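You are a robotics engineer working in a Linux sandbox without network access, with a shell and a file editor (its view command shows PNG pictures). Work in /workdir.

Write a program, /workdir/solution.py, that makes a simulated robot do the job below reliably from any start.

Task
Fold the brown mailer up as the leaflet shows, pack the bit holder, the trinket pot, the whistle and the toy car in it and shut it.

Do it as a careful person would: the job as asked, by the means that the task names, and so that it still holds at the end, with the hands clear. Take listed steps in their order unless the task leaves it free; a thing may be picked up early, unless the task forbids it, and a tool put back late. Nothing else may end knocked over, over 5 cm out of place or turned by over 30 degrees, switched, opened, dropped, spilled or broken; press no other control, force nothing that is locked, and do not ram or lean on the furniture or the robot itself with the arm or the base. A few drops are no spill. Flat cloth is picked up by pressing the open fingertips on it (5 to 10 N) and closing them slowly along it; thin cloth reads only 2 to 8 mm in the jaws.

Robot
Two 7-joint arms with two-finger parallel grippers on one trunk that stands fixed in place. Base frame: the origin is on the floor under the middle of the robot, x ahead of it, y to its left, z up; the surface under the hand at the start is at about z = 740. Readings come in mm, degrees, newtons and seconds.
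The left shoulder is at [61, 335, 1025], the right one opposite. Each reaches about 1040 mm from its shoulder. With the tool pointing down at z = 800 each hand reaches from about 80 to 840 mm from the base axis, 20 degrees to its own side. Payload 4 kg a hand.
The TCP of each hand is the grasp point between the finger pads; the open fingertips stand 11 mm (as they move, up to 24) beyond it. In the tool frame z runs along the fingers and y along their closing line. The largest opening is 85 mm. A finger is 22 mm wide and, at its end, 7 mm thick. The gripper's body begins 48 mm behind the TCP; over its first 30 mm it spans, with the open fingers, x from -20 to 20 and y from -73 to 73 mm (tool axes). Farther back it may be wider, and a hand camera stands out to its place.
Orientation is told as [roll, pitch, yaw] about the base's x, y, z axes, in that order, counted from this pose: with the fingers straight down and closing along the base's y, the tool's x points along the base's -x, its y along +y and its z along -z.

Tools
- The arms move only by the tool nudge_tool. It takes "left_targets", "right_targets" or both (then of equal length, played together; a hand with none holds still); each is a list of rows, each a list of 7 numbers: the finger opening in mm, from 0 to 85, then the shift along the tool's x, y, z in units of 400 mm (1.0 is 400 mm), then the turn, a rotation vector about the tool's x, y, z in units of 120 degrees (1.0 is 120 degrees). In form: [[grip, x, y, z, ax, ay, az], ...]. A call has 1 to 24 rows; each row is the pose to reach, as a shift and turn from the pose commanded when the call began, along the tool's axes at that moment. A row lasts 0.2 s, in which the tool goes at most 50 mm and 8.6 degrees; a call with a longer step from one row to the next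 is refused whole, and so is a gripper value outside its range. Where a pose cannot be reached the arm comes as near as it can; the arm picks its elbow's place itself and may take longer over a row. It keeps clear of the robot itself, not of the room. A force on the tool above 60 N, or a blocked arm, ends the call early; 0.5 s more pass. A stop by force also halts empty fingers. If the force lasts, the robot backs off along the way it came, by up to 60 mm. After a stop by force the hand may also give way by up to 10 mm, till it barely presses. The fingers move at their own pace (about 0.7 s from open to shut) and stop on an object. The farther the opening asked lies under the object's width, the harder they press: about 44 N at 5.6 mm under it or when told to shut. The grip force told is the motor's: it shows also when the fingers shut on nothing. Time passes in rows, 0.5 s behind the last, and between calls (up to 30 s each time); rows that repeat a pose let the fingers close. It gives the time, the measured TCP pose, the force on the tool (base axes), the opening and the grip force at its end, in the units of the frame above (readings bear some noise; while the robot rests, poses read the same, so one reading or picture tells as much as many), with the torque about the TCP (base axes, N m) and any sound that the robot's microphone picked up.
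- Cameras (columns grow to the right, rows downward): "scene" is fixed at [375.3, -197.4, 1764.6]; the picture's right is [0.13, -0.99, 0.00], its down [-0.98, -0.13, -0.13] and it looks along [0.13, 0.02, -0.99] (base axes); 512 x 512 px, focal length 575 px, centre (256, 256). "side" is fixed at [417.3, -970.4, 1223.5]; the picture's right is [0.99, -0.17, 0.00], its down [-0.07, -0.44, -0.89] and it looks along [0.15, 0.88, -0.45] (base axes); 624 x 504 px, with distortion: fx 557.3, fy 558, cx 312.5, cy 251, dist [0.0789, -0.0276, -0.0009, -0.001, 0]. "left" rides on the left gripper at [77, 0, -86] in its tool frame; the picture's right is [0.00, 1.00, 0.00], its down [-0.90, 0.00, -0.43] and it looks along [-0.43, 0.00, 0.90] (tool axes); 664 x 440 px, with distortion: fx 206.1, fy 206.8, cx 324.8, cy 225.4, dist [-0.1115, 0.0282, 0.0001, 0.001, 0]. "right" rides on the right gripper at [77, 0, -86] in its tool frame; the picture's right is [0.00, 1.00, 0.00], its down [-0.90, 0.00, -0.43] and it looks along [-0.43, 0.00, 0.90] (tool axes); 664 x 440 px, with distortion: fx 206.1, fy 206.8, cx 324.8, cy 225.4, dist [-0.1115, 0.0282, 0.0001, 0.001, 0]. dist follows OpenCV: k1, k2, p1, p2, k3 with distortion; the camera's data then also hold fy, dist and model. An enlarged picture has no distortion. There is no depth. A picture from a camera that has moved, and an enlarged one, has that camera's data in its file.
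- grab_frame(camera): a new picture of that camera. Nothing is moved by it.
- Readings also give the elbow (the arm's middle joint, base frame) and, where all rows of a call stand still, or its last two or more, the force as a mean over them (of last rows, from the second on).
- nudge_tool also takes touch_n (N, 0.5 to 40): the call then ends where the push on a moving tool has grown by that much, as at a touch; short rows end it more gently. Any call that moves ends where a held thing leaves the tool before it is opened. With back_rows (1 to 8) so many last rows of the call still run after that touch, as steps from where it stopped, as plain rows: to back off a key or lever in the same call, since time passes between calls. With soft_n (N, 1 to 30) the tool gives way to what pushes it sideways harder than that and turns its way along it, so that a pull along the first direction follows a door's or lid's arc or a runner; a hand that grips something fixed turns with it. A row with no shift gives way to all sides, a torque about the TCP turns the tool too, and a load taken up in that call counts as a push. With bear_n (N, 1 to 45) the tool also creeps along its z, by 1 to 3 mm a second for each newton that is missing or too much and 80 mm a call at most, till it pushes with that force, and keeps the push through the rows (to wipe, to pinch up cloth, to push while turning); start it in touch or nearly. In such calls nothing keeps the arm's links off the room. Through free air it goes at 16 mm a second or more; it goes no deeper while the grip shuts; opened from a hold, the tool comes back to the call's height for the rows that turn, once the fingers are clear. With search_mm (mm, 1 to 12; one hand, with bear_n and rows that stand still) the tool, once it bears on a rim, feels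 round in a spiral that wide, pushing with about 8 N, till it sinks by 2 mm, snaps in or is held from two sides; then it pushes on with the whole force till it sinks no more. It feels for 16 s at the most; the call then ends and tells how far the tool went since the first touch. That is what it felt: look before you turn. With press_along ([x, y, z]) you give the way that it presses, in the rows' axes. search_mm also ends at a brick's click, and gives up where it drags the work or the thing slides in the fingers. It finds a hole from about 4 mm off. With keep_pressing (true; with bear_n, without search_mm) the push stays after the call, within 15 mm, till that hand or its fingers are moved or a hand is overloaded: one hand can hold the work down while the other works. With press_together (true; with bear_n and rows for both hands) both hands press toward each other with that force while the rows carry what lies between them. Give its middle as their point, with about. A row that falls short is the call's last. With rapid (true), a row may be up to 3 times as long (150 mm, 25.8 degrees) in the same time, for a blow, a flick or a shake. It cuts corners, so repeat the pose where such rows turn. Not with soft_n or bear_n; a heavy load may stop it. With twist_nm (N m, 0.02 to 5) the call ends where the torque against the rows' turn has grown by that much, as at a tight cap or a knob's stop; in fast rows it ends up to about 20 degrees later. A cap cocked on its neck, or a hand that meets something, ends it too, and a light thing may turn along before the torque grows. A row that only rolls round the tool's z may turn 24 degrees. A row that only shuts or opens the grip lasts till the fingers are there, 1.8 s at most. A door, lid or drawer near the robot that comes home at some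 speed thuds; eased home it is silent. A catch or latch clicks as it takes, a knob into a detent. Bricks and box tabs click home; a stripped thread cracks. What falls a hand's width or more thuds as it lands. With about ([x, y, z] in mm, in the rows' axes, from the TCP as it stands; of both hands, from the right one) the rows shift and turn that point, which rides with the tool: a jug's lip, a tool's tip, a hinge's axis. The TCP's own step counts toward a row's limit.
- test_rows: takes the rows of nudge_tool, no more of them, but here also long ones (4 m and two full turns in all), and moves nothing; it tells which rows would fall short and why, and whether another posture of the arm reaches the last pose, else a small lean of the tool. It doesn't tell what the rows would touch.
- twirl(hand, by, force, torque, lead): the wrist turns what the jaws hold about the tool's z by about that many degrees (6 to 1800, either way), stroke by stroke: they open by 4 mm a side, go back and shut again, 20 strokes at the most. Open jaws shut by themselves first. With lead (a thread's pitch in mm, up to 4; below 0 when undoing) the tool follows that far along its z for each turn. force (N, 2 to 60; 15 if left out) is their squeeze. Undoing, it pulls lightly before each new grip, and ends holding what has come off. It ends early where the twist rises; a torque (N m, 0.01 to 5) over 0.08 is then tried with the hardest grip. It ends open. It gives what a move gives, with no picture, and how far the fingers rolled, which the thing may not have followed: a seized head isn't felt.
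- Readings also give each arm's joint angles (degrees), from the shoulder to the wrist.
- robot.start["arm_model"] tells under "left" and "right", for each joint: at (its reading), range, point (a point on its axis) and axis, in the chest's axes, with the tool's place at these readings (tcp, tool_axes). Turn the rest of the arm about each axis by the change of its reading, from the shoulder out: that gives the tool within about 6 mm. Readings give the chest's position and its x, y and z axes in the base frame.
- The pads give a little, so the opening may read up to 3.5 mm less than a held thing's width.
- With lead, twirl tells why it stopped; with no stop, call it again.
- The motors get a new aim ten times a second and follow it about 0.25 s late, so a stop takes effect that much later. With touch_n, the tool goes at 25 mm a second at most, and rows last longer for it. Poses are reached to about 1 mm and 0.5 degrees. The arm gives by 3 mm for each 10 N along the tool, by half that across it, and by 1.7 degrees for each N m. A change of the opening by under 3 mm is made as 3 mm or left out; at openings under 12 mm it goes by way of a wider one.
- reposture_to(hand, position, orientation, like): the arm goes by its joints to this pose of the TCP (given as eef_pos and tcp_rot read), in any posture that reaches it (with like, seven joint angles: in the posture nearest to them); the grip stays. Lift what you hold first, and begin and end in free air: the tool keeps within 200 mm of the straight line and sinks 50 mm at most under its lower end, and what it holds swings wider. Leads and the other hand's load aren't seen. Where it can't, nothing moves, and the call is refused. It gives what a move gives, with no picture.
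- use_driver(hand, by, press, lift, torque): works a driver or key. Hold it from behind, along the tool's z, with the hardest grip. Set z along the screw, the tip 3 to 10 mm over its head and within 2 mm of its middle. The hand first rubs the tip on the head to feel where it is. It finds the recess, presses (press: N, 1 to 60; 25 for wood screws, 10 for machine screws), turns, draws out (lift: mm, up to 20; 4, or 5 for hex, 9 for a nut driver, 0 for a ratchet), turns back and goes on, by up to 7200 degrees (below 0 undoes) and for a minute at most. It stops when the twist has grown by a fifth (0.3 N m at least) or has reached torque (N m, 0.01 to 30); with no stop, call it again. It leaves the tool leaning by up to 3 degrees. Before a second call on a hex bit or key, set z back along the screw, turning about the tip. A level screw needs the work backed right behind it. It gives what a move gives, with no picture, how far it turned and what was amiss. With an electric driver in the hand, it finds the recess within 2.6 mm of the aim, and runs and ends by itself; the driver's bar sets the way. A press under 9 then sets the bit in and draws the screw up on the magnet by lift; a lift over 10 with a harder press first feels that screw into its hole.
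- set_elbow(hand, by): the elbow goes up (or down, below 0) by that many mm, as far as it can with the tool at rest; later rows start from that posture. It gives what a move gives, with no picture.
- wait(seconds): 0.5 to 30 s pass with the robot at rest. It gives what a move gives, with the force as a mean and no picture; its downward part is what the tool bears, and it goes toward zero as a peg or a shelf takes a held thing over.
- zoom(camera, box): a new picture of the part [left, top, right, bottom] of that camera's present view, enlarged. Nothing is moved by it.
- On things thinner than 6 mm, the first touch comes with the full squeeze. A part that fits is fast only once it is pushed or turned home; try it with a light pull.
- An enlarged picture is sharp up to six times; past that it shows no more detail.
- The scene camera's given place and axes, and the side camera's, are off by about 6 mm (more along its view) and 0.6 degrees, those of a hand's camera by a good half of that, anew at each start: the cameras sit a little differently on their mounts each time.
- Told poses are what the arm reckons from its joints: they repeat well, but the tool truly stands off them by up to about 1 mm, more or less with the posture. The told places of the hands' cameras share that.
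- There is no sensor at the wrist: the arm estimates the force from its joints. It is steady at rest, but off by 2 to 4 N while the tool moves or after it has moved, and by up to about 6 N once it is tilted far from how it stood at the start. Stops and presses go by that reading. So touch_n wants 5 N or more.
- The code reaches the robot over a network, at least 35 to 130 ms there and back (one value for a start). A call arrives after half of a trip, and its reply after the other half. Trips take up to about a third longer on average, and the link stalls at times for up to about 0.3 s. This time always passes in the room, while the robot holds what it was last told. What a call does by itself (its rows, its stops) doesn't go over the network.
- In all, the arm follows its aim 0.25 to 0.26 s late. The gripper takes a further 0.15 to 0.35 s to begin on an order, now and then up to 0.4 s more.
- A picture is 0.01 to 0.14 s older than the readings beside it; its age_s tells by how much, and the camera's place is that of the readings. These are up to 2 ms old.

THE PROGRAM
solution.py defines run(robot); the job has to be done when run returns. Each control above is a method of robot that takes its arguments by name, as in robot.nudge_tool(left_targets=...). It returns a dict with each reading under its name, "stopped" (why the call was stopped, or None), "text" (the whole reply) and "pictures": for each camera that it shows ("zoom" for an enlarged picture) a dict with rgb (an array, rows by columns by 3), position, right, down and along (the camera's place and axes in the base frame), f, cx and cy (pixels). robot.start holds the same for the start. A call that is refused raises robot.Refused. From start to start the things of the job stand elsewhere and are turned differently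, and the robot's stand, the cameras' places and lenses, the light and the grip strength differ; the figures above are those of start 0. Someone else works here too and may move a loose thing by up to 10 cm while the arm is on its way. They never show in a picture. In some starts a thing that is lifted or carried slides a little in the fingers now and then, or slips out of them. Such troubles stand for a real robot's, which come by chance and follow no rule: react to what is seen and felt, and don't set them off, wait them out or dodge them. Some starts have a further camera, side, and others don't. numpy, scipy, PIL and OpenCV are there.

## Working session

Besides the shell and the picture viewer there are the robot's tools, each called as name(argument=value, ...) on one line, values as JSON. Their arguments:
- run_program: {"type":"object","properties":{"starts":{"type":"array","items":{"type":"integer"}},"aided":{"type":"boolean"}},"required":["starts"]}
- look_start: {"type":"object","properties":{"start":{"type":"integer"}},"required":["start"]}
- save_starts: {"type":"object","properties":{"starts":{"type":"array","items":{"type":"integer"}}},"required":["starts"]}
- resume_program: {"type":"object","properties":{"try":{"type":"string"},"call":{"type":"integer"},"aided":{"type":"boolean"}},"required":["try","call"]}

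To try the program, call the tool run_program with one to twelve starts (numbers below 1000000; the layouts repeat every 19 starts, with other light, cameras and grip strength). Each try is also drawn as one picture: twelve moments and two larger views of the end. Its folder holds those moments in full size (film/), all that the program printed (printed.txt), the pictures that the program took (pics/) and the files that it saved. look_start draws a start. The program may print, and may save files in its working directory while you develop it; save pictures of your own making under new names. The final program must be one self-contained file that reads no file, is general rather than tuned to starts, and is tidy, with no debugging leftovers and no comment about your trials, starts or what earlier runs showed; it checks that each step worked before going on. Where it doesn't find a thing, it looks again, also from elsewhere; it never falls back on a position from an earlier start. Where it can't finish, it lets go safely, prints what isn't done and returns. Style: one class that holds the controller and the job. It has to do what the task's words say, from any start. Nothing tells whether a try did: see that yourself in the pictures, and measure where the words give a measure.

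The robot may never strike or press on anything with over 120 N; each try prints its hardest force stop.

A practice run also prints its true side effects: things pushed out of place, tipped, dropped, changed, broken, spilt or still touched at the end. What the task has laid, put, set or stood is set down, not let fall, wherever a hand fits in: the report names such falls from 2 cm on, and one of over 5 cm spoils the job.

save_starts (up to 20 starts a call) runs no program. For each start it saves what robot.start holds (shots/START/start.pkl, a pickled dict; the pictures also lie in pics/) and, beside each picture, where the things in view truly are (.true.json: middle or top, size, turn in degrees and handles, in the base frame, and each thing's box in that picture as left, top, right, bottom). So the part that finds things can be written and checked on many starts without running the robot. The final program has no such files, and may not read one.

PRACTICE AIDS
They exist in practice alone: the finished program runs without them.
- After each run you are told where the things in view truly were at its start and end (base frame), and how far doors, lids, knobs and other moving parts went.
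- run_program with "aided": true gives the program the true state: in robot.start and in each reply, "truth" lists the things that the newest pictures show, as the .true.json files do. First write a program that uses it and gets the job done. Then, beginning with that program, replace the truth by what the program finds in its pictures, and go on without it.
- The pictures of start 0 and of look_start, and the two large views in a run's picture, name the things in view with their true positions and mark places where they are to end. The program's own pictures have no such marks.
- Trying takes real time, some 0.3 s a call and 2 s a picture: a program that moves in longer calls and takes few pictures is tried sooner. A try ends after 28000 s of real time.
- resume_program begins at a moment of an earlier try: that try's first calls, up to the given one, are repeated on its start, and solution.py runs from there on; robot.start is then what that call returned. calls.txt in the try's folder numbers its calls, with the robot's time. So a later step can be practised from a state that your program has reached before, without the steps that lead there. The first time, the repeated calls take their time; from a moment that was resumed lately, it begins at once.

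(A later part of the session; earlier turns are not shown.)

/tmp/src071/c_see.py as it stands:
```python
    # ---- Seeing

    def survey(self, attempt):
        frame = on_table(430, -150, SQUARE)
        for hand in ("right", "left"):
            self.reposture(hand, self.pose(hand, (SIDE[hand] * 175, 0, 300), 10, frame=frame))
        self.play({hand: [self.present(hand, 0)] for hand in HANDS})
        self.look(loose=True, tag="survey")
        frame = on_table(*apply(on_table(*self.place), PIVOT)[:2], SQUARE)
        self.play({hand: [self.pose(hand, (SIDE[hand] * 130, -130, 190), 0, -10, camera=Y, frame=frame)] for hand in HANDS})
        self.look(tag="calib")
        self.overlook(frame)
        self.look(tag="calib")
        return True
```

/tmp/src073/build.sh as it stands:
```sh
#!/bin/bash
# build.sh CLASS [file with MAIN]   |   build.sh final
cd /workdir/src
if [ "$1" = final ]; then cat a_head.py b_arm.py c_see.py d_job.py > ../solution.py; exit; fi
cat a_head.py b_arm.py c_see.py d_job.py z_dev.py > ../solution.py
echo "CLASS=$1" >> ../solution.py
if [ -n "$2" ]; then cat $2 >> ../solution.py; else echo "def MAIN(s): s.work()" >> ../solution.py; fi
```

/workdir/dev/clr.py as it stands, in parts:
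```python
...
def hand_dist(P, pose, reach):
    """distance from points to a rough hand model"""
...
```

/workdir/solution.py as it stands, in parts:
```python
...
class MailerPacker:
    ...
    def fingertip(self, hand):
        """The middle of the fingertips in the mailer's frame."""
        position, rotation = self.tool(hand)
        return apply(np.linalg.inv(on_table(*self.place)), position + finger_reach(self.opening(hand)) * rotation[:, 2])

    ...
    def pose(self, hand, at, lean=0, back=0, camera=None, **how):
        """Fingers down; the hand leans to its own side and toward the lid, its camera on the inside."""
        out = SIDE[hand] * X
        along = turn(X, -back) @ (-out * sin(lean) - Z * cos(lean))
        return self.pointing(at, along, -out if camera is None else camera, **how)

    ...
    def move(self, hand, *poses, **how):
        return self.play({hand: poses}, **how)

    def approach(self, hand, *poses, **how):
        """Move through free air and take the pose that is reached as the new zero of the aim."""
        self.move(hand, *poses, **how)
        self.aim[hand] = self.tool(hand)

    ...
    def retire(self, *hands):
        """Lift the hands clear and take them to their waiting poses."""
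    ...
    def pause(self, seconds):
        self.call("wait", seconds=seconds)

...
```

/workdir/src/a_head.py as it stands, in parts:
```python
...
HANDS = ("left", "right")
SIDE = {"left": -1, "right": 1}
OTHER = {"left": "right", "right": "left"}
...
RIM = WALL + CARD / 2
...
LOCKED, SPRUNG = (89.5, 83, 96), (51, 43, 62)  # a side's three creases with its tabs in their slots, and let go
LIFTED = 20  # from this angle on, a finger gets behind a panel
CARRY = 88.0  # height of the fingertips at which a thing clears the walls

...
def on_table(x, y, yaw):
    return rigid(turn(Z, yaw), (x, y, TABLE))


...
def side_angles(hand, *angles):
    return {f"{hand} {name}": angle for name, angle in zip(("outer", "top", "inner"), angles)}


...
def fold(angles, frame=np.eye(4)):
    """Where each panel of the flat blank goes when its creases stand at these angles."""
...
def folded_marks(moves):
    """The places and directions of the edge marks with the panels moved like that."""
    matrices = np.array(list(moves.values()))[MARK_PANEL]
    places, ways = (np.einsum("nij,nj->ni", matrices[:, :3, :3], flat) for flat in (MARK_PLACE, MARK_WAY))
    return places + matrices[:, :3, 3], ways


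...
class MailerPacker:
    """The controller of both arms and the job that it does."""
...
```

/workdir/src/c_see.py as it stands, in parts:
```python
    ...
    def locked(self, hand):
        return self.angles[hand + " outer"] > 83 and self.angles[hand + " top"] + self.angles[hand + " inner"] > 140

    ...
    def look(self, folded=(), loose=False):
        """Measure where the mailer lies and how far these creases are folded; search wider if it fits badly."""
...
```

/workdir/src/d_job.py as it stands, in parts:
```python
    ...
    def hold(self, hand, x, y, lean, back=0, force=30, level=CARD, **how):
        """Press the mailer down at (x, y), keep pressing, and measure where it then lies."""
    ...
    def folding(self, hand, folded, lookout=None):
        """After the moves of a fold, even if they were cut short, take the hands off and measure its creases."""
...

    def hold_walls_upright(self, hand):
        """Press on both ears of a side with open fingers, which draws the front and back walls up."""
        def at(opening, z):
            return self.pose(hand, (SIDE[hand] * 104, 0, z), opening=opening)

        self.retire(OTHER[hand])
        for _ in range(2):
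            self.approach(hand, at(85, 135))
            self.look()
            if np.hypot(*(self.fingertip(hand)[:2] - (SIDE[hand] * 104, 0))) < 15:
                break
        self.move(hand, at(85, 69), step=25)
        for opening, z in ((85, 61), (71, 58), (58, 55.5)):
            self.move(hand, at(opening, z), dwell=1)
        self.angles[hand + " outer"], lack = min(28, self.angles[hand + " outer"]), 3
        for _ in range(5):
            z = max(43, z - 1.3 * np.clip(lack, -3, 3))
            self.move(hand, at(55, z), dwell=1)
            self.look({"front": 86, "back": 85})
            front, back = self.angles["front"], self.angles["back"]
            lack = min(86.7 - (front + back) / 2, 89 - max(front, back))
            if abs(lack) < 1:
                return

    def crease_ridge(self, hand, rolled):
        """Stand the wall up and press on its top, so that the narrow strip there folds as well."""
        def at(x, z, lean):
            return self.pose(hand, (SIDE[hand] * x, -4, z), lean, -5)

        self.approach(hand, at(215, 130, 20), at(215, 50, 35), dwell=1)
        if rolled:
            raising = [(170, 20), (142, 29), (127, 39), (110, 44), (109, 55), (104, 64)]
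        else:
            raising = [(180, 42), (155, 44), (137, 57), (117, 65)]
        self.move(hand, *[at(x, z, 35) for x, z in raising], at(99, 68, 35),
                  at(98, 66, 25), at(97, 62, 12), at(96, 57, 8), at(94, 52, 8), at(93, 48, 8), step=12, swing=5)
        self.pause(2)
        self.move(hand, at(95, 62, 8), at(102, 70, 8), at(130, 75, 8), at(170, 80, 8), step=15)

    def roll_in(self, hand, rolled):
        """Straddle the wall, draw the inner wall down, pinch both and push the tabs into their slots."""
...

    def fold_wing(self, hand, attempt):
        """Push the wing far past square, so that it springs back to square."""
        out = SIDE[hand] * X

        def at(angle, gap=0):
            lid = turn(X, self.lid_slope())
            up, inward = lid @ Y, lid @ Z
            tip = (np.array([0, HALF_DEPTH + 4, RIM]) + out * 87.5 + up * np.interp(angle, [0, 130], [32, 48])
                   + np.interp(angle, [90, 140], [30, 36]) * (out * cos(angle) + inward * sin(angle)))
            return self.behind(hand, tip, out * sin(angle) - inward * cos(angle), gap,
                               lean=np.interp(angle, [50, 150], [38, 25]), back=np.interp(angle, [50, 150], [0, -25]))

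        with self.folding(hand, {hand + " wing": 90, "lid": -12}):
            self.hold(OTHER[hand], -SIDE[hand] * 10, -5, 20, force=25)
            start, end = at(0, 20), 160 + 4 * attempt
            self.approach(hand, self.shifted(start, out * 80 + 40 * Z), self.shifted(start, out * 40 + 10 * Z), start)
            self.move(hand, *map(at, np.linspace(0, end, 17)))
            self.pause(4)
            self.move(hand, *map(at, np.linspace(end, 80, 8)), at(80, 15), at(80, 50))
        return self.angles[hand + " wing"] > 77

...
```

```bash
cd /workdir && python3 - <<'EOF'
def sub(path, old, new):
    s=open(path).read(); assert s.count(old)==1,(path,old[:60],s.count(old)); open(path,'w').write(s.replace(old,new))
C,D,ZD='src/c_see.py','src/d_job.py','src/z_dev.py'
s=open(D).read(); a=s.index('    def hold_walls_upright('); b=s.index('    def fold_wing(')
s=s[:a]+'''    def hold_walls_upright(self, hand):
        """Press on both ears of a side with open fingers, which draws the front and back walls up.

        Walls that lean out lift the ears into the way of the ridge, and walls that lean in catch it themselves.
        """
        def at(opening, z, tilt=0):
            return self.pose(hand, (SIDE[hand] * 104, 0, z), 0, tilt, opening=opening)

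        self.retire(OTHER[hand])
        for _ in range(2):
            self.approach(hand, at(85, 135))
            self.look()
            if np.hypot(*(self.fingertip(hand)[:2] - (SIDE[hand] * 104, 0))) < 15:
                break
        self.move(hand, at(85, 69), step=25)
        for opening, z in ((85, 61), (71, 58), (58, 55.5)):
            self.move(hand, at(opening, z), dwell=1)
        self.angles[hand + " outer"], lack, skew, tilt = min(28, self.angles[hand + " outer"]), 3, 0, 0
        for _ in range(6):
            z, tilt = max(43, z - 1.3 * np.clip(lack, -3, 3)), np.clip(tilt + 0.6 * skew, -5, 5)
            self.move(hand, at(55, z, tilt), dwell=1)
            self.look({"front": 86, "back": 85})
            lack, skew = UPRIGHT - (self.angles["front"] + self.angles["back"]) / 2, self.angles["front"] - self.angles["back"]
            if abs(lack) < 1 and abs(skew) < 2:
                return

    def crease_ridge(self, hand):
        """Stand the wall up and press on its top, so that the narrow strip there folds as well."""
        def at(x, z, lean):
            return self.pose(hand, (SIDE[hand] * x, -4, z), lean, -5)

        self.approach(hand, at(215, 130, 20), at(215, 50, 35), dwell=1)
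        self.move(hand, at(180, 42, 35), at(155, 44, 35), at(137, 57, 35), at(117, 65, 35), at(99, 68, 35),
                  at(98, 66, 25), at(97, 62, 12), at(96, 57, 8), at(94, 52, 8), at(93, 48, 8), step=12, swing=5)
        self.pause(2)
        self.move(hand, at(95, 62, 8), at(102, 70, 8), at(130, 75, 8), at(170, 80, 8), step=15)

    def roll_in(self, hand):
        """Straddle the wall, draw the inner wall down, pinch both and push the tabs into their slots."""
        def at(x, z, opening):
            return self.pose(hand, (SIDE[hand] * (x + opening / 2), -4, z), 0, -10, camera=Y, opening=opening)

        self.move(hand, at(165, 100, 60), at(165, 80, 60), at(150, 77, 60), dwell=1)
        self.move(hand, *[at(x, z, 60) for x, z in ((124, 77), (92, 76), (70, 70), (57, 63), (55, 55))], step=12)
        self.move(hand, at(61, 53, 48), dwell=3)
        self.move(hand, at(55, 50, 48), *[at(x, z, 102 - x) for x, z in ((57, 42), (60, 34), (65, 23), (70, 12))],
                  step=4, dwell=1)
        if self.opening(hand) < 40:
            self.move(hand, *[at(x, 12, 100 - x) for x in range(73, 89, 3)], step=1, dwell=2)
            self.move(hand, at(92.5, 12, 5), dwell=4)
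        if self.opening(hand) > 15:
            raise RuntimeError("the inner wall is caught in the jaws")
        self.move(hand, at(92.5, -5, 5), step=1.5, dwell=2)
        self.move(hand, at(92.5, 6, 5))
        self.move(hand, at(75, 7, 40), dwell=3)
        self.move(hand, at(62, 15, 66), at(54, 30, 85), dwell=2)
        self.approach(hand, *[at(x, z, 85) for x, z in ((50, 55), (58, 80), (75, 110))], step=20)

    def unroll(self, hand):
        """Lay a side that has sprung out again flat on the table, so that it can be rolled in anew."""
        def at(x, z):
            return self.pose(hand, (SIDE[hand] * x, 0, z))

        with self.folding(hand, side_angles(hand, 25, 20, 35)):
            self.hold(OTHER[hand], -SIDE[hand] * 55, 0, 0 if self.locked(OTHER[hand]) else 12, camera=-Y)
            self.approach(hand, at(170, 125), at(58, 125), at(58, 64), dwell=1)
            self.move(hand, at(100, 63), at(122, 45), at(150, 38), at(178, 26), at(198, 8), at(200, 1), step=12)
            self.pause(2)
            self.move(hand, at(200, 12), at(175, 40), at(140, 70), at(130, 125), step=20)

    def lock_side(self, hand, attempt):
        """Fold the inner wall down over the ears and press its tabs home."""
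        def on_ridge(z):
            return self.pose(hand, (SIDE[hand] * 94, -4, z), 8, -5)

        other = OTHER[hand]
        if attempt > 0 and not self.locked(hand):
            self.unroll(hand)
        with self.folding(hand, side_angles(hand, *LOCKED)):
            if self.locked(other):
                self.hold(other, SIDE[other] * 94, -4, 8, -5, force=22, level=RIM + 3)
            else:
                self.hold_walls_upright(other)
            self.clicks = 0
            if not self.locked(hand):
                self.crease_ridge(hand)
                self.angles.update(side_angles(hand, *SPRUNG))
                self.roll_in(hand)
            self.retire(hand)
            self.angles.update({f"{hand} {wall} ear": 87 for wall in ("front", "back")})
            self.look(side_angles(hand, *LOCKED))
            if self.locked(hand):
                self.angles.update(side_angles(hand, *LOCKED), front=88, back=88)
                self.approach(hand, on_ridge(125))
                self.move(hand, on_ridge(64), step=15)
                self.move(hand, on_ridge(48 - 3 * attempt), step=3, dwell=2)
            else:
                self.angles.update(front=78, back=77)
        if self.locked(hand):
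            self.angles.update(side_angles(hand, *LOCKED), front=88, back=88)
        return self.locked(hand) and (self.clicks > 0 or attempt > 0)

'''+s[b:]
open(D,'w').write(s)
sub('src/a_head.py','CARRY = 88.0','UPRIGHT = 86.3  # the angle of the front and back walls at which a side rolls in best\nCARRY = 88.0')
sub(C,'''self.angles[hand + " outer"] > 83 and''','''self.angles[hand + " outer"] > 78 and''')
EOF
cat > /tmp/c2.py <<'EOF'
import sys; sys.path.insert(0,'/workdir/dev')
from clr import *
g={}; exec(open('/workdir/solution.py').read(),g); globals().update(g)
s=MailerPacker.__new__(MailerPacker); s.place=np.array([0,0,0.])
def body(H):
    G=np.array([(x,y,z) for x in np.linspace(-40,102,15) for y in np.linspace(-75,75,16) for z in np.linspace(-170,25,20)]); P=H[0]+G@H[1].T
    return P[hand_dist(P,H,finger_reach)<=0]
A={'back':77,'lid':-16,'front':78,**{f'{h} {w} ear':76 for h in HANDS for w in('front','back')},**side_angles('right',40,7,30)}
P=folded_marks(fold(A,on_table(0,0,0)))[0]; P=P[P[:,2]>760]
for nm,H in (('camY',s.pose('right',(55,0,6),12,camera=-Y)),('in',s.pose('right',(50,0,6),25)),('out',s.pose('right',(50,0,6),20,camera=X))):
  for ln in (0,15,25):
    for cam in (None,-X):
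      print(nm,int(hand_dist(P,H,finger_reach).min()),ln,cam,[int(hand_dist(body(H),s.pose('left',(-58,0,z),ln,camera=cam),finger_reach).min()) for z in(125,64)])
EOF
src/build.sh Dev; python3 /tmp/c2.py
```

```text
camY 5 0 None [23, 0]
camY 5 0 [-1. -0. -0.] [69, 62]
camY 5 15 None [58, 33]
camY 5 15 [-1. -0. -0.] [70, 66]
camY 5 25 None [71, 57]
camY 5 25 [-1. -0. -0.] [71, 66]
in 2 0 None [51, -3]
in 2 0 [-1. -0. -0.] [51, 30]
in 2 15 None [56, 18]
in 2 15 [-1. -0. -0.] [56, 58]
in 2 25 None [56, 37]
in 2 25 [-1. -0. -0.] [56, 75]
out -15 0 None [52, 30]
out -15 0 [-1. -0. -0.] [107, 91]
out -15 15 None [90, 66]
out -15 15 [-1. -0. -0.] [107, 102]
out -15 25 None [108, 91]
out -15 25 [-1. -0. -0.] [108, 104]
```

```bash
cd /workdir; ls; wc -l src/*; cat src/build.sh; cat src/a_head.py
```

```text
dev
pics
runs
shots
solution.py
src
start0
  295 src/a_head.py
  167 src/b_arm.py
    7 src/build.sh
  212 src/c_see.py
  585 src/d_job.py
   92 src/z_dev.py
 1358 total
#!/bin/bash
# build.sh CLASS [file with MAIN]   |   build.sh final
cd /workdir/src
if [ "$1" = final ]; then cat a_head.py b_arm.py c_see.py d_job.py > ../solution.py; exit; fi
cat a_head.py b_arm.py c_see.py d_job.py z_dev.py > ../solution.py
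echo "CLASS=$1" >> ../solution.py
if [ -n "$2" ]; then cat $2 >> ../solution.py; else echo "def MAIN(s): s.work()" >> ../solution.py; fi
"""Fold the brown mailer as the leaflet shows, pack the four things in it and shut it.

Places on the mailer are given in its own frame: the origin lies on the table under the middle of
its base, x runs along the base to the right, y toward the lid and z up. Millimetres and degrees.
"""
from contextlib import contextmanager, suppress
from functools import partial

import cv2
import numpy as np
from scipy import ndimage, optimize
from scipy.spatial.transform import Rotation

HANDS = ("left", "right")
SIDE = {"left": -1, "right": 1}
OTHER = {"left": "right", "right": "left"}
X, Y, Z = np.eye(3)
TOOL_DOWN = np.diag([-1.0, 1.0, -1.0])
POSTURE = {"left": [80, 40, 60, 100, -55, 55, 90], "right": [-5, 38, -20, 100, 10, 50, 80]}
SIDE_GIVE = 0.5  # mm by which an arm gives sideways for each newton

TABLE = 740.0
CARD = 2.8
SQUARE = -90.0  # the mailer's yaw with its lid away from the robot
HALF_DEPTH, WALL, LID = 61.4, 58.0, 119.6
RIM = WALL + CARD / 2
PIVOT = (0, 58, 0)  # middle of the smallest circle round the flat blank
LOCKED, SPRUNG = (89.5, 83, 96), (51, 43, 62)  # a side's three creases with its tabs in their slots, and let go
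LIFTED = 20  # from this angle on, a finger gets behind a panel
UPRIGHT = 86.3  # the angle of the front and back walls at which a side rolls in best
CARRY = 88.0  # height of the fingertips at which a thing clears the walls

TRAY = [(-120, -75), (120, -75), (120, 75), (-120, 75), (-120, -75)]  # outlines with the pale side on their left
LEAFLET = [(0, 200), (0, -200)]

# A tint is log(red / green) + i log(blue / green), counted from that of the flat blank.
BACKGROUND = (-0.15 + 0.24j, 0, 0.1 - 0.14j)
THINGS = {  # tint, width in the jaws, place in the mailer (x, y) and the hand's yaw there
    "bit holder": (-0.7 - 0.25j, 26, (-50, -1), 0),
    "trinket pot": (0.1 + 0.44j, 40, (0, 33), -90),
    "whistle": (0.26 - 0.42j, 24, (0, -24), -90),
    "toy car": (0.9 + 0.3j, 24, (51, -1), 0),
}

CHANCE, DOUBTFUL, GOOD = 0.15, 0.33, 0.45  # mean agreement between the model's edges and a picture's


# ---- Geometry

def sin(degrees):
    return np.sin(np.radians(degrees))


def cos(degrees):
    return np.cos(np.radians(degrees))


def wrap(degrees, period=360):
    return (degrees + period / 2) % period - period / 2


def turn(axis, degrees):
    x, y, z = axis
    cross = np.array([[0, -z, y], [z, 0, -x], [-y, x, 0]])
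    return np.eye(3) + sin(degrees) * cross + (1 - cos(degrees)) * cross @ cross


def rigid(rotation, shift):
    matrix = np.eye(4)
    matrix[:3, :3], matrix[:3, 3] = rotation, shift
    return matrix


def apply(matrix, points):
    return np.asarray(points, float) @ matrix[:3, :3].T + matrix[:3, 3]


def on_table(x, y, yaw):
    return rigid(turn(Z, yaw), (x, y, TABLE))


def inside(outline, points, margin=0):
    """Which points lie within a convex outline, at least that far from its sides."""
    corners = np.asarray(outline, float) @ (1, 1j)
    sides = np.roll(corners, -1) - corners
    sense = np.sign(np.sum(corners.conj() * sides).imag)
    offsets = (points[:, :2] @ (1, 1j))[:, None] - corners
    return np.all(sense * (offsets * sides.conj() / abs(sides)).imag > margin, axis=1)


def finger_reach(opening):
    """How far the fingertips stand beyond the TCP."""
    return np.sqrt(57.15 ** 2 - (opening / 2 - 5.9) ** 2) - 32.85


# ---- The mailer's shape

def blank():
    """The panels of the flat blank: parent, a point of the crease, the way out from it, outline."""
    def mirrored(*half):
        return [*half, *[(-x, y) for x, y in half[::-1]]]

    panels = {
        "base": (None, (0, 0), (0, 0), mirrored((97.5, -61.4), (97.5, 61.4))),
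        "front": ("base", (0, -61.4), (0, -1), mirrored((95, -61.4), (95, -119.4))),
        "back": ("base", (0, 61.4), (0, 1), mirrored((95, 61.4), (95, 119.4))),
        "lid": ("back", (0, 119.4), (0, 1), mirrored((87.5, 119.4), (87.5, 239))),
        "tuck": ("lid", (0, 239), (0, 1), mirrored((82, 239), (82, 271), (78, 282), (71, 288), (62, 290))),
    }
    ear = [(95, 64.5), (152, 64.5), (152, 101.5), (128, 114.5), (95, 117)]
    wing = [(87.5, 122), (97.5, 124), (111.5, 135), (124.5, 152), (135.5, 171), (135.5, 214), (87.5, 232)]
    for hand, s in SIDE.items():
        for name, parent, x, outline in (
                ("wing", "lid", 87.5, wing),
                ("back ear", "back", 95, ear),
                ("front ear", "front", 95, [(u, -v) for u, v in ear]),
                ("outer", "base", 98.3, [(98.3, -62.5), (156.2, -62.5), (156.2, 62.5), (98.3, 62.5)]),
                ("top", hand + " outer", 156.2, [(156.2, -58), (163.1, -58), (163.1, 58), (156.2, 58)]),
                ("inner", hand + " top", 163.1, [(163.1, -58), (218.5, -56), (218.5, 56), (163.1, 58)])):
            panels[f"{hand} {name}"] = (parent, (s * x, 0), (s, 0), [(s * u, v) for u, v in outline])
    return panels


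def edge_marks(panels):
    """Points along all cuts, creases and slots of the flat blank: panel number, place and direction."""
    lines = []
    for number, (parent, _, _, outline) in enumerate(panels.values()):
        corners = outline + outline[:1] * (parent is None)
        lines += [(number, start, end, 4) for start, end in zip(corners, corners[1:])]
    for x in (-91.6, 91.6):
        for y in (-32.45, 32.45):
            corners = [(x + 2.3 * u, y + 13.15 * v) for u, v in ((-1, -1), (-1, 1), (1, 1), (1, -1), (-1, -1))]
            lines += [(0, start, end, 1.5) for start, end in zip(corners, corners[1:])]
    marks = []
    for number, start, end, pitch in lines:
        way = np.subtract(end, start)
        count = int(np.ceil(np.hypot(*way) / pitch))
        marks += [(number, (*(start + way * (k + 0.5) / count), CARD / 2), (*way / np.hypot(*way), 0))
                  for k in range(count)]
    return [np.array(column) for column in zip(*marks)]


def side_angles(hand, *angles):
    return {f"{hand} {name}": angle for name, angle in zip(("outer", "top", "inner"), angles)}


PANELS = blank()
MARK_PANEL, MARK_PLACE, MARK_WAY = edge_marks(PANELS)


def fold(angles, frame=np.eye(4)):
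    """Where each panel of the flat blank goes when its creases stand at these angles."""
    moves = {}
    for name, (parent, point, out, _) in PANELS.items():
        crease = np.array([*point, CARD / 2])
        rotation = turn((out[1], -out[0], 0), angles.get(name, 0))
        moves[name] = moves.get(parent, frame) @ rigid(rotation, crease - rotation @ crease)
    return moves


def moved_by(name, creases):
    """Whether the panel moves when one of these creases is folded."""
    return name is not None and (name in creases or moved_by(PANELS[name][0], creases))


def folded_marks(moves):
    """The places and directions of the edge marks with the panels moved like that."""
    matrices = np.array(list(moves.values()))[MARK_PANEL]
    places, ways = (np.einsum("nij,nj->ni", matrices[:, :3, :3], flat) for flat in (MARK_PLACE, MARK_WAY))
    return places + matrices[:, :3, 3], ways


def screens_of(moves):
    return [(moves[name], panel[3]) for name, panel in PANELS.items()]


# ---- Pictures. A view is a picture with its camera's data; a pixel is the number column + i * row.

def project(view, points):
    x, y, depth = np.moveaxis((points - view["position"]) @ view["axes"], -1, 0)
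    return view["centre"] + view["f"] * (x + 1j * y) / np.maximum(depth, 1e-3)


def in_picture(view, pixels, border=4):
    rows, columns = view["rgb"].shape[:2]
    return (abs(pixels.real - columns / 2) < columns / 2 - border) & (abs(pixels.imag - rows / 2) < rows / 2 - border)


def unhidden(view, points, screens):
    """Which points the camera sees past flat convex screens, each given as (frame, outline)."""
    seen = np.ones(len(points), bool)
    distance = np.linalg.norm(points - view["position"], axis=1)
    for frame, outline in screens:
        eye, local = (apply(np.linalg.inv(frame), where) - CARD / 2 * Z for where in (view["position"], points))
        part = eye[2] / (eye[2] - local[:, 2] + 1e-9)
        crossing = (part > 0) & ((1 - part) * distance > 2)
        seen[crossing] &= ~inside(outline, eye + part[crossing, None] * (local[crossing] - eye), -0.5)
    return seen


def blur(image, sigma):
    if np.iscomplexobj(image):
        return blur(image.real.copy(), sigma) + 1j * blur(image.imag.copy(), sigma)
    return cv2.GaussianBlur(image, None, sigma)


def edge_field(rgb, scale):
    """How clear an edge runs through each pixel (the size) and twice its direction (the angle)."""
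    image = blur(np.log(rgb.astype(np.float32) + 12), 0.7)
    slope = cv2.Sobel(image, -1, 0, 1) - 1j * cv2.Sobel(image, -1, 1, 0)
    power = blur(np.sum(abs(slope) ** 2, axis=2), 3 * scale)
    return blur(np.sum(slope ** 2, axis=2), scale) / (power + 3 * np.percentile(power[rgb.any(axis=2)], 25))


def agreement(view, field, points, ways):
    """For each point, how well the picture shows an edge there that runs the given way."""
    pixels = project(view, points)
    way = project(view, points + ways) - pixels
    edge = ndimage.map_coordinates(field, [pixels.imag, pixels.real], order=1)
    return (edge * (way.conj() / (abs(way) + 0.05)) ** 2).real


def tint_of(rgb):
    red, green, blue = np.moveaxis(np.log(rgb.astype(np.float32) + 8), -1, 0)
    return red - green + 1j * (blue - green)


def from_above(view, middle, reach, pitch, height):
    """The picture redrawn as a map of a level plane (columns along x, rows along y), and the part of it in sight."""
    steps = np.arange(-reach, reach + pitch / 2, pitch)
    x, y = np.meshgrid(middle[0] + steps, middle[1] + steps)
    points = np.dstack([x, y, np.full_like(x, TABLE + height)])
    pixels = project(view, points).astype(np.complex64)
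    source = blur(view["rgb"], max(0.3, 0.4 * pitch * view["scale"]))
    clear = unhidden(view, points[::4, ::4].reshape(-1, 3), view["screens"]).reshape(points[::4, ::4].shape[:2])
    shown = in_picture(view, pixels) & clear.repeat(4, 0).repeat(4, 1)[:len(steps), :len(steps)]
    return cv2.remap(source, pixels.real.copy(), pixels.imag.copy(), cv2.INTER_LINEAR), shown


def match(field, places, ways, yaws, half, power):
    """For each yaw and shift, how well a pattern of marks fits a map of directions with cells of 3 mm."""
    field = np.dstack([field.real, field.imag]).astype(np.float32)
    votes = []
    for yaw in yaws:
        spin = np.exp(1j * np.radians(yaw))
        cells, turned = (places * spin + half * (1 + 1j)) / 3, (ways * spin) ** power
        pattern = np.zeros((2 * half // 3 + 1,) * 2 + (2,), np.float32)
        np.add.at(pattern, (np.rint(cells.imag).astype(int), np.rint(cells.real).astype(int)),
                  np.column_stack([turned.real, turned.imag]))
        votes.append(cv2.matchTemplate(field, pattern, cv2.TM_CCORR))
    return np.array(votes)


def peak(votes, middle, reach, yaws):
    index, row, column = np.unravel_index(np.argmax(votes), votes.shape)
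    return middle + 3 * np.array([column, row]) - reach, yaws[index]


def find_pale(views, outline, middle, reach, height):
    """Points along the outline of something paler than the table, or None if it is not in sight."""
    corners = np.array(outline) @ (1, 1j)
    sides = [np.linspace(start, end, int(abs(end - start) / 3)) for start, end in zip(corners, corners[1:])]
    places = np.concatenate(sides)
    ways = np.concatenate([1j * np.gradient(side) / abs(side[1] - side[0]) for side in sides])
    half, yaws = 3 * int(abs(places).max() / 3 + 2), np.arange(-40, 41, 2)
    field = 0
    for view in views:
        image, shown = from_above(view, middle, reach + half, 3, height)
        tint = tint_of(image)
        down, across = np.gradient(blur(tint.imag - tint.real, 1))
        field = field + (across + 1j * down) * ndimage.binary_erosion(shown, iterations=3)
    votes = match(field / np.maximum(abs(field), 0.06), places, ways, yaws, half, 1)
    if votes.max() < 70:
        return None
    middle, yaw = peak(votes, middle, reach, yaws)
    return apply(on_table(*middle, yaw), np.column_stack([places.real, places.imag, 0 * places.real]))[:, :2]


class MailerPacker:
    """The controller of both arms and the job that it does."""

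    def __init__(self, robot):
        self.robot = robot
        self.readings = robot.start
        self.aim = {hand: self.tool(hand) for hand in HANDS}
        self.grip = {hand: 85.0 for hand in HANDS}
        self.carrying = False
        self.clicks = 0
        self.lens = {hand: self.camera(robot.start["pictures"][hand], self.into_tool(hand)) for hand in HANDS}
        self.mount = {hand: np.zeros(6) for hand in HANDS}
        self.card_tint = {}
        self.place = np.array([0.0, 0.0, SQUARE])
        self.angles = dict.fromkeys(PANELS, 0.0)
        self.tray = self.leaflet = None
```

```bash
cd /workdir; cat src/b_arm.py
```

```text
    # ---- Moving the arms. A pose is (TCP position, tool rotation, opening), in the base frame.

    def call(self, control, **arguments):
        reply = getattr(self.robot, control)(**arguments)
        if "left_eef_pos" in reply:
            self.readings = reply
        self.clicks += sum(line.count("click") for line in reply["text"].splitlines() if line.startswith("heard"))
        return reply

    def tool(self, hand):
        rotation = Rotation.from_euler("xyz", self.readings[hand + "_tcp_rot"], degrees=True).as_matrix()
        return np.array(self.readings[hand + "_eef_pos"], float), rotation @ TOOL_DOWN

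    def into_tool(self, hand):
        position, rotation = self.tool(hand)
        return np.linalg.inv(rigid(rotation, position))

    def opening(self, hand):
        return float(np.clip(self.readings[hand + "_width"], 0, 85))

    def force(self, hand):
        return np.array(self.readings[hand + "_contact_force"], float)

    def fingertip(self, hand):
        """The middle of the fingertips in the mailer's frame."""
        position, rotation = self.tool(hand)
        return apply(np.linalg.inv(on_table(*self.place)), position + finger_reach(self.opening(hand)) * rotation[:, 2])

    def pointing(self, at, along, camera, opening=0, edge=(0, 0), frame=None):
        """The pose with the fingertips' middle (or the point `edge` beside it) at `at`."""
        frame = on_table(*self.place) if frame is None else frame
        x = camera - along * (camera @ along)
        x = x / np.linalg.norm(x)
        rotation = frame[:3, :3] @ np.column_stack([x, np.cross(along, x), along])
        return apply(frame, at) - rotation @ [*edge, finger_reach(opening)], rotation, opening

    def pose(self, hand, at, lean=0, back=0, camera=None, **how):
        """Fingers down; the hand leans to its own side and toward the lid, its camera on the inside."""
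        out = SIDE[hand] * X
        along = turn(X, -back) @ (-out * sin(lean) - Z * cos(lean))
        return self.pointing(at, along, -out if camera is None else camera, **how)

    def behind(self, hand, at, face, gap=0, **how):
        """The pose in which the shut fingertips stand `gap` off a panel whose outer normal is `face`."""
        rotation = on_table(*self.place)[:3, :3].T @ self.pose(hand, at, **how)[1]
        thickness = np.abs(face @ rotation[:, :2]) @ [11, 7]
        return self.pose(hand, at + face * (CARD / 2 + thickness + gap), **how)

    def shifted(self, pose, by):
        return pose[0] + on_table(*self.place)[:3, :3] @ by, *pose[1:]

    def present(self, hand, opening=None):
        return *self.aim[hand], self.grip[hand] if opening is None else opening

    def rows(self, paths, step, swing):
        """Cut the hands' paths into rows of equal count that are short enough."""
        rows = {hand: [] for hand in paths}
        last = {hand: self.aim[hand] for hand in paths}
        for index in range(max(map(len, paths.values()))):
            goal = {hand: path[min(index, len(path) - 1)] for hand, path in paths.items()}
            shift = {hand: goal[hand][0] - last[hand][0] for hand in paths}
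            twist = {hand: Rotation.from_matrix(last[hand][1].T @ goal[hand][1]) for hand in paths}
            need = max(max(np.linalg.norm(shift[hand]) / step, np.degrees(twist[hand].magnitude()) / swing)
                       for hand in paths)
            count = max(1, int(np.ceil(need - 1e-6)))
            for hand in paths:
                for part in np.arange(1, count + 1) / count:
                    rotation = Rotation.from_rotvec(twist[hand].as_rotvec() * part).as_matrix()
                    rows[hand].append((last[hand][0] + shift[hand] * part, last[hand][1] @ rotation, goal[hand][2]))
            last = goal
        return rows

    def play(self, paths, step=45, swing=8, dwell=0, **options):
        """Move the hands through their poses together. Returns False where a touch ended the move."""
        paths = {hand: list(path) for hand, path in paths.items()}
        paths = {hand: path + path[-1:] * dwell for hand, path in paths.items()}
        for _ in range(12):
            rows = self.rows(paths, step, swing)
            total = len(next(iter(rows.values())))
            count = int(np.ceil(total / np.ceil(total / 24)))
            targets = {}
            for hand in rows:
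                position, rotation = self.aim[hand]
                targets[hand + "_targets"] = [
                    [float(opening), *(rotation.T @ (p - position) / 400).tolist(),
                     *(Rotation.from_matrix(rotation.T @ r).as_rotvec(degrees=True) / 120).tolist()]
                    for p, r, opening in rows[hand][:count]]
            reply = self.call("nudge_tool", **targets, **options)
            stop = reply["stopped"]
            short = any(words in reply["text"] for words in ("out of reach", "short by", "would meet"))
            for hand in rows:
                position, rotation, self.grip[hand] = rows[hand][count - 1]
                self.aim[hand] = self.tool(hand) if stop or short or "bear_n" in options else (position, rotation)
            if short:
                raise RuntimeError("a pose is out of reach")
            if stop and "left the tool" in stop and not self.carrying:
                count = int(stop.partition("row ")[2].split()[0].strip(":,.;")) - 1 if "row " in stop else 0
            elif stop and "touch_n" in options and "left the tool" not in stop:
                return False
            elif stop:
                raise RuntimeError(stop)
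            if count >= total:
                return True
            paths = {hand: path[count:] for hand, path in rows.items()}
        raise RuntimeError("the move is stopped again and again")

    def move(self, hand, *poses, **how):
        return self.play({hand: poses}, **how)

    def approach(self, hand, *poses, **how):
        """Move through free air and take the pose that is reached as the new zero of the aim."""
        self.move(hand, *poses, **how)
        self.aim[hand] = self.tool(hand)

    def rise(self, hand, height):
        self.approach(hand, self.shifted(self.present(hand), height * Z))

    def press(self, paths, force, **how):
        """Follow the paths while bearing straight down."""
        down = self.aim[next(iter(paths))][1].T @ -Z
        self.play(paths, bear_n=force, press_along=down.tolist(), **how)

    def reposture(self, hand, pose):
        """Go to a pose in free air, with the elbow in its working place."""
        orientation = Rotation.from_matrix(pose[1] @ TOOL_DOWN).as_euler("xyz", degrees=True)
        self.call("reposture_to", hand=hand, position=pose[0].tolist(), orientation=orientation.tolist(),
                  like=POSTURE[hand])
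        self.aim[hand] = self.tool(hand)

    def beside(self, hand, **how):
        """The waiting pose beside the mailer, from which the hand's camera sees it."""
        return self.pose(hand, (SIDE[hand] * 200, -15, 165), 20, **how)

    def mend_posture(self, hand):
        """Undo a flipped wrist, and keep the left elbow away from whatever stands at that end of the table."""
        drift = np.subtract(self.readings[hand + "_joint angles"], POSTURE[hand])
        if abs(drift[4]) > 75 or hand == "left" and drift[2] < -18:
            self.reposture(hand, self.present(hand))

    def retire(self, *hands):
        """Lift the hands clear and take them to their waiting poses."""
        for hand in hands:
            if np.linalg.norm(self.aim[hand][0] - self.beside(hand)[0]) < 15:
                continue
            if self.fingertip(hand)[2] < 115:
                self.rise(hand, 145 - self.fingertip(hand)[2])
            if self.aim[hand][1][:, 0] @ self.beside(hand)[1][:, 0] < -0.5:
                self.move(hand, self.beside(hand, camera=Y))
            self.approach(hand, self.beside(hand))
            self.mend_posture(hand)

    def pause(self, seconds):
        self.call("wait", seconds=seconds)

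    def let_go(self):
        """Set down what is carried, open the jaws that hold something and draw both hands back."""
        self.aim = {hand: self.tool(hand) for hand in HANDS}
        loaded, self.carrying = self.carrying and self.opening("left") > 10, False
        if loaded:
            self.move("left", self.shifted(self.present("left"), -self.fingertip("left")[2] * Z), step=5, touch_n=8)
        for hand in sorted(HANDS, key=self.opening, reverse=True):
            if self.opening(hand) > self.grip[hand] + 1:
                self.move(hand, self.present(hand, min(85, self.opening(hand) + 20)), dwell=3)
            position, rotation, opening = self.present(hand)
            if self.fingertip(hand)[2] < 160 or opening > 0:
                self.approach(hand, (position - 70 * rotation[:, 2], rotation, opening), step=25)
```

```bash
cd /workdir; cat src/c_see.py
```

```text
    # ---- Seeing the mailer

    @staticmethod
    def camera(picture, frame=np.eye(4)):
        """A picture with its camera's data, told in another frame if one is given."""
        axes = np.column_stack([picture["right"], picture["down"], picture["along"]])
        return {"rgb": picture["rgb"], "f": picture["f"], "centre": picture["cx"] - 0.5 + 1j * (picture["cy"] - 0.5),
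                "position": apply(frame, picture["position"]), "axes": frame[:3, :3] @ axes}

    def snap(self, hand, points=None, margin=0):
        """A view from a hand: all that lies above the gripper in its picture, or enlarged on these points."""
        rows, columns = self.lens[hand]["rgb"].shape[:2]
        box = whole = np.array([0, 0, columns, 0.8 * rows])
        if points is not None:
            points = np.vstack([points + margin * way for way in (X + Y, X - Y, Y - X, -X - Y)])
            pixels = project(self.lens[hand], apply(self.into_tool(hand), points))
            box = np.clip([pixels.real.min(), pixels.imag.min(), pixels.real.max(), pixels.imag.max()], 0, np.tile(whole[2:], 2))
        box = box if min(box[2:] - box[:2]) > 50 else whole
        return self.view_of(self.call("zoom", camera=hand, box=box.astype(int).tolist())["pictures"]["zoom"], hand)

    def view_of(self, picture, hand):
        """Prepare a picture for measuring: its edges, and the grippers that hide a part of it."""
        view = self.camera(picture)
        view.update(hand=hand, told=(view["position"], view["axes"]), screens=[])
        self.remount(view)
        view["scale"] = view["f"] / (view["position"][2] - TABLE - 15)
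        view["sharp"] = edge_field(view["rgb"], max(1.0, 0.9 * view["scale"]))
        view["soft"] = blur(view["sharp"], 1.8 * view["scale"]) * 2
        for holder in HANDS:
            position, rotation = self.tool(holder)
            tip, wide = finger_reach(self.opening(holder)) + 3, self.opening(holder) / 2 + 12
            outline = [(wide, tip), (max(wide + 20, 68), -55), (50, -200)]
            outline += [(-y, z) for y, z in outline[::-1]]
            view["screens"] += [(rigid(rotation[:, [1, 2, 0]], position + x * rotation[:, 0]), outline) for x in (-16, 14)]
        return view

    def remount(self, view):
        """Correct a camera's told place by what is known of how it sits on its mount."""
        position, axes = view["told"]
        error = self.mount[view["hand"]]
        view["position"] = position + axes @ error[:3]
        view["axes"] = axes @ Rotation.from_rotvec(error[3:] / 300).as_matrix()

    def locked(self, hand):
        return self.angles[hand + " outer"] > 78 and self.angles[hand + " top"] + self.angles[hand + " inner"] > 140

    def lid_slope(self):
        return self.angles["back"] + self.angles["lid"]

    def seen_marks(self, view, moves):
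        places = folded_marks(moves)[0]
        return in_picture(view, project(view, places)) & unhidden(view, places, screens_of(moves) + view["screens"])

    def evidence(self, views, angles, field="soft"):
        """How strongly the views speak for the mailer with these angles, and the number of marks in sight."""
        moves = fold(angles, on_table(*self.place))
        places, ways = folded_marks(moves)
        marks = [(view, self.seen_marks(view, moves)) for view in views]
        scores = np.concatenate([agreement(view, view[field], places[seen], ways[seen]) for view, seen in marks])
        return np.sum(scores - CHANCE), len(scores)

    def quality(self, views):
        total, count = self.evidence(views, self.angles, "sharp")
        return total / max(count, 150)

    def search(self, views, reach, swing, unsure=()):
        """The best of all places and yaws round the present ones, by the level edges on the table and at the rim."""
        places, ways = folded_marks(fold(self.angles))
        known = (abs(ways[:, 2]) < 0.1) & ~np.array([moved_by(name, unsure) for name in PANELS])[MARK_PANEL]
        moves = fold(self.angles, on_table(*self.place))
        known &= np.any([unhidden(view, folded_marks(moves)[0], screens_of(moves)) for view in views], axis=0)
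        half = 3 * int(np.max(np.hypot(*(places[known & (places[:, 2] < 65)] - PIVOT)[:, :2].T)) / 3 + 2)
        middle, reach = apply(on_table(*self.place), PIVOT)[:2], 3 * (reach // 3)
        yaws = self.place[2] + np.arange(-swing, swing + 1, 1.5)
        votes = 0
        for height in (CARD / 2, RIM):
            marks = known & (abs(places[:, 2] - height) < 4)
            if not marks.any():
                continue
            field = 0
            for view in views:
                image, shown = from_above(view, middle, reach + half, 1.5, height)
                field = field + edge_field(image, 1) * ndimage.binary_erosion(shown, iterations=4)
            flat = (1, 1j, 0)
            votes += match(blur(field, 1.3)[::2, ::2], (places[marks] - PIVOT) @ flat, ways[marks] @ flat, yaws, half, 2)
        middle, yaw = peak(votes, middle, reach, yaws)
        return np.array([*middle - turn(Z, yaw)[:2] @ PIVOT, wrap(yaw)])

    def refine(self, views, creases=(), cameras=False):
        """Lay the model's edges on those of the pictures by small changes of place, angles and camera mounts."""
        for field in ("soft", "sharp"):
            moves = fold(self.angles, on_table(*self.place))
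            seen = [self.seen_marks(view, moves) for view in views]
            place, angles = self.place, dict(self.angles)
            mounts = np.concatenate([self.mount[hand] for hand in HANDS])

            def misfit(change):
                self.place = place + change[:3] * (1, 1, 0.5)
                self.angles = {**angles, **{name: angles[name] + by for name, by in zip(creases, change[3:])}}
                cost = 0.1 * np.sum(change[3:3 + len(creases)] ** 2)
                if cameras:
                    self.mount = dict(zip(HANDS, np.split(mounts + change[-12:], 2)))
                    cost += 0.3 * np.sum((mounts + change[-12:]) ** 2)
                places, ways = folded_marks(fold(self.angles, on_table(*self.place)))
                for view, marks in zip(views, seen):
                    self.remount(view)
                    cost -= agreement(view, view[field], places[marks], ways[marks]).sum()
                return cost / 30

            start = np.zeros(3 + len(creases) + 12 * cameras)
            misfit(optimize.minimize(misfit, start, method="L-BFGS-B", options={"eps": 0.02, "ftol": 1e-5, "maxiter": 60}).x)

    def scan(self, views, angles, name, span):
        """The angles with one crease turned, within the span, to where the views speak for it most."""
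        trials = [{**angles, name: angle} for angle in np.arange(span[0], span[1] + 1, 3.0)]
        return max(trials, key=lambda trial: self.evidence(views, trial)[0] - 0.15 * abs(trial[name] - angles[name]))

    def measure(self, views, folded, reach):
        """Fit the model to the views and tell how well it fits. The folded creases may also have sprung back."""
        before, expected = self.angles, {**self.angles, **folded}
        found = []
        for self.place in (self.place, self.search(views, reach, reach // 4, folded)):
            self.angles = expected
            self.refine(views)
            found.append((self.evidence(views, expected, "sharp")[0], self.place))
        self.place = max(found, key=lambda pair: pair[0])[1]
        outcomes = []
        for angles in (expected, before)[:1 + bool(folded)]:
            for name in [*folded] * 2:
                angles = self.scan(views, angles, name, (angles[name] - 15, angles[name] + 15))
            outcomes.append(angles)
        self.angles = max(outcomes, key=lambda angles: self.evidence(views, angles)[0])
        loose = ["lid"] if self.locked("left") and self.locked("right") else ["lid", "front", "back"]
        creases = [name for name in PANELS if name in folded or name in loose and self.angles["back"] > 10]
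        self.refine(views, creases)
        for name in folded:
            low, high = sorted((before[name], expected[name]))
            angles = self.scan(views, {**self.angles, name: expected[name]}, name, (low - 6, high + 12))
            if abs(angles[name] - self.angles[name]) > 6:
                self.angles = angles
                self.refine(views, creases)
        return self.quality(views)

    def snaps(self, angles, margin):
        """A view of the whole mailer from each hand."""
        return [self.snap(hand, folded_marks(fold(angles, on_table(*self.place)))[0], margin) for hand in HANDS]

    def look(self, folded=(), loose=False):
        """Measure where the mailer lies and how far these creases are folded; search wider if it fits badly."""
        folded, before, outcomes = dict(folded), (self.place, self.angles), []
        for reach in (60 if loose else 21, 135):
            self.place, self.angles = before
            views = self.snaps({**self.angles, **folded}, reach * 0.7)
            outcomes.append((self.measure(views, folded, reach), self.place, self.angles, views))
            if outcomes[-1][0] > GOOD:
                break
        quality, self.place, self.angles, views = max(outcomes, key=lambda outcome: outcome[0])
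        if quality < DOUBTFUL:
            self.place, self.angles = before
            raise RuntimeError("the mailer is not seen clearly")
        return views

    def survey(self, attempt):
        """Find the blank, the tray and the leaflet, and learn from the blank how the cameras sit."""
        lookout = np.array([(430, -150), (480, -50), (400, -250)][attempt % 3])
        for hand in ("right", "left"):
            self.reposture(hand, self.pose(hand, (SIDE[hand] * 175, 0, 300), 10, frame=on_table(*lookout, SQUARE)))
        self.play({hand: [self.present(hand, 0)] for hand in HANDS})
        self.mount = {hand: np.zeros(6) for hand in HANDS}
        wide = [self.snap(hand) for hand in HANDS]
        self.place = np.array([*lookout - (PIVOT[1], 0), SQUARE])
        self.place = self.search(wide, 210, 180)
        views = self.snaps(self.angles, 20)
        middle = apply(on_table(*self.place), PIVOT)[:2]
        frame = on_table(*middle, SQUARE)
        self.play({hand: [self.pose(hand, (SIDE[hand] * 130, -130, 190), 0, -10, camera=Y, frame=frame)] for hand in HANDS})
        views += self.snaps(self.angles, 20)
        wide.append(self.snap("left"))
        self.overlook(frame)
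        views += self.snaps(self.angles, 20)
        for _ in range(2):
            self.refine(views, cameras=True)
        if min(self.quality([view]) for view in views) < DOUBTFUL:
            return False
        for view in wide:
            self.remount(view)
        for view in views[-2:]:
            image, shown = from_above(view, middle, 90, 3, CARD)
            self.card_tint[view["hand"]] = tint_of(np.median(image[shown], axis=0))
        self.tray = find_pale(wide, TRAY, middle + (0, 330), 180, 12)
        self.leaflet = find_pale(wide[:2], LEAFLET, middle + (300, 0), 180, 0)
        return self.tray is not None and self.leaflet is not None

    def things_in(self, view, middle, reach):
        """The things that a view shows round a place: for each, the points that it covers and its thickest spot."""
        image, shown = from_above(view, middle, reach, 1, 13)
        tints = np.array([*(tint for tint, *_ in THINGS.values()), *BACKGROUND]) + self.card_tint[view["hand"]]
        nearest = np.argmin(abs(tint_of(image)[..., None] - tints), axis=2)
        found = {}
        for number, name in enumerate(THINGS):
            mask = ndimage.binary_opening(ndimage.binary_closing(shown & (nearest == number)), iterations=2)
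            labels, _ = ndimage.label(ndimage.binary_closing(mask, iterations=3))
            sizes = np.bincount(labels.ravel())
            for label in np.argsort(sizes):
                if 250 < sizes[label] < 3000:
                    points = np.argwhere(labels == label)[:, ::-1] + middle - reach
                    depth = ndimage.distance_transform_edt(labels == label)[labels == label]
                    if np.ptp(points, axis=0).max() < 90 and points[:, 0].max() < self.leaflet[:, 0].min():
                        found[name] = points, np.average(points, axis=0, weights=depth ** 4)
        return found
```

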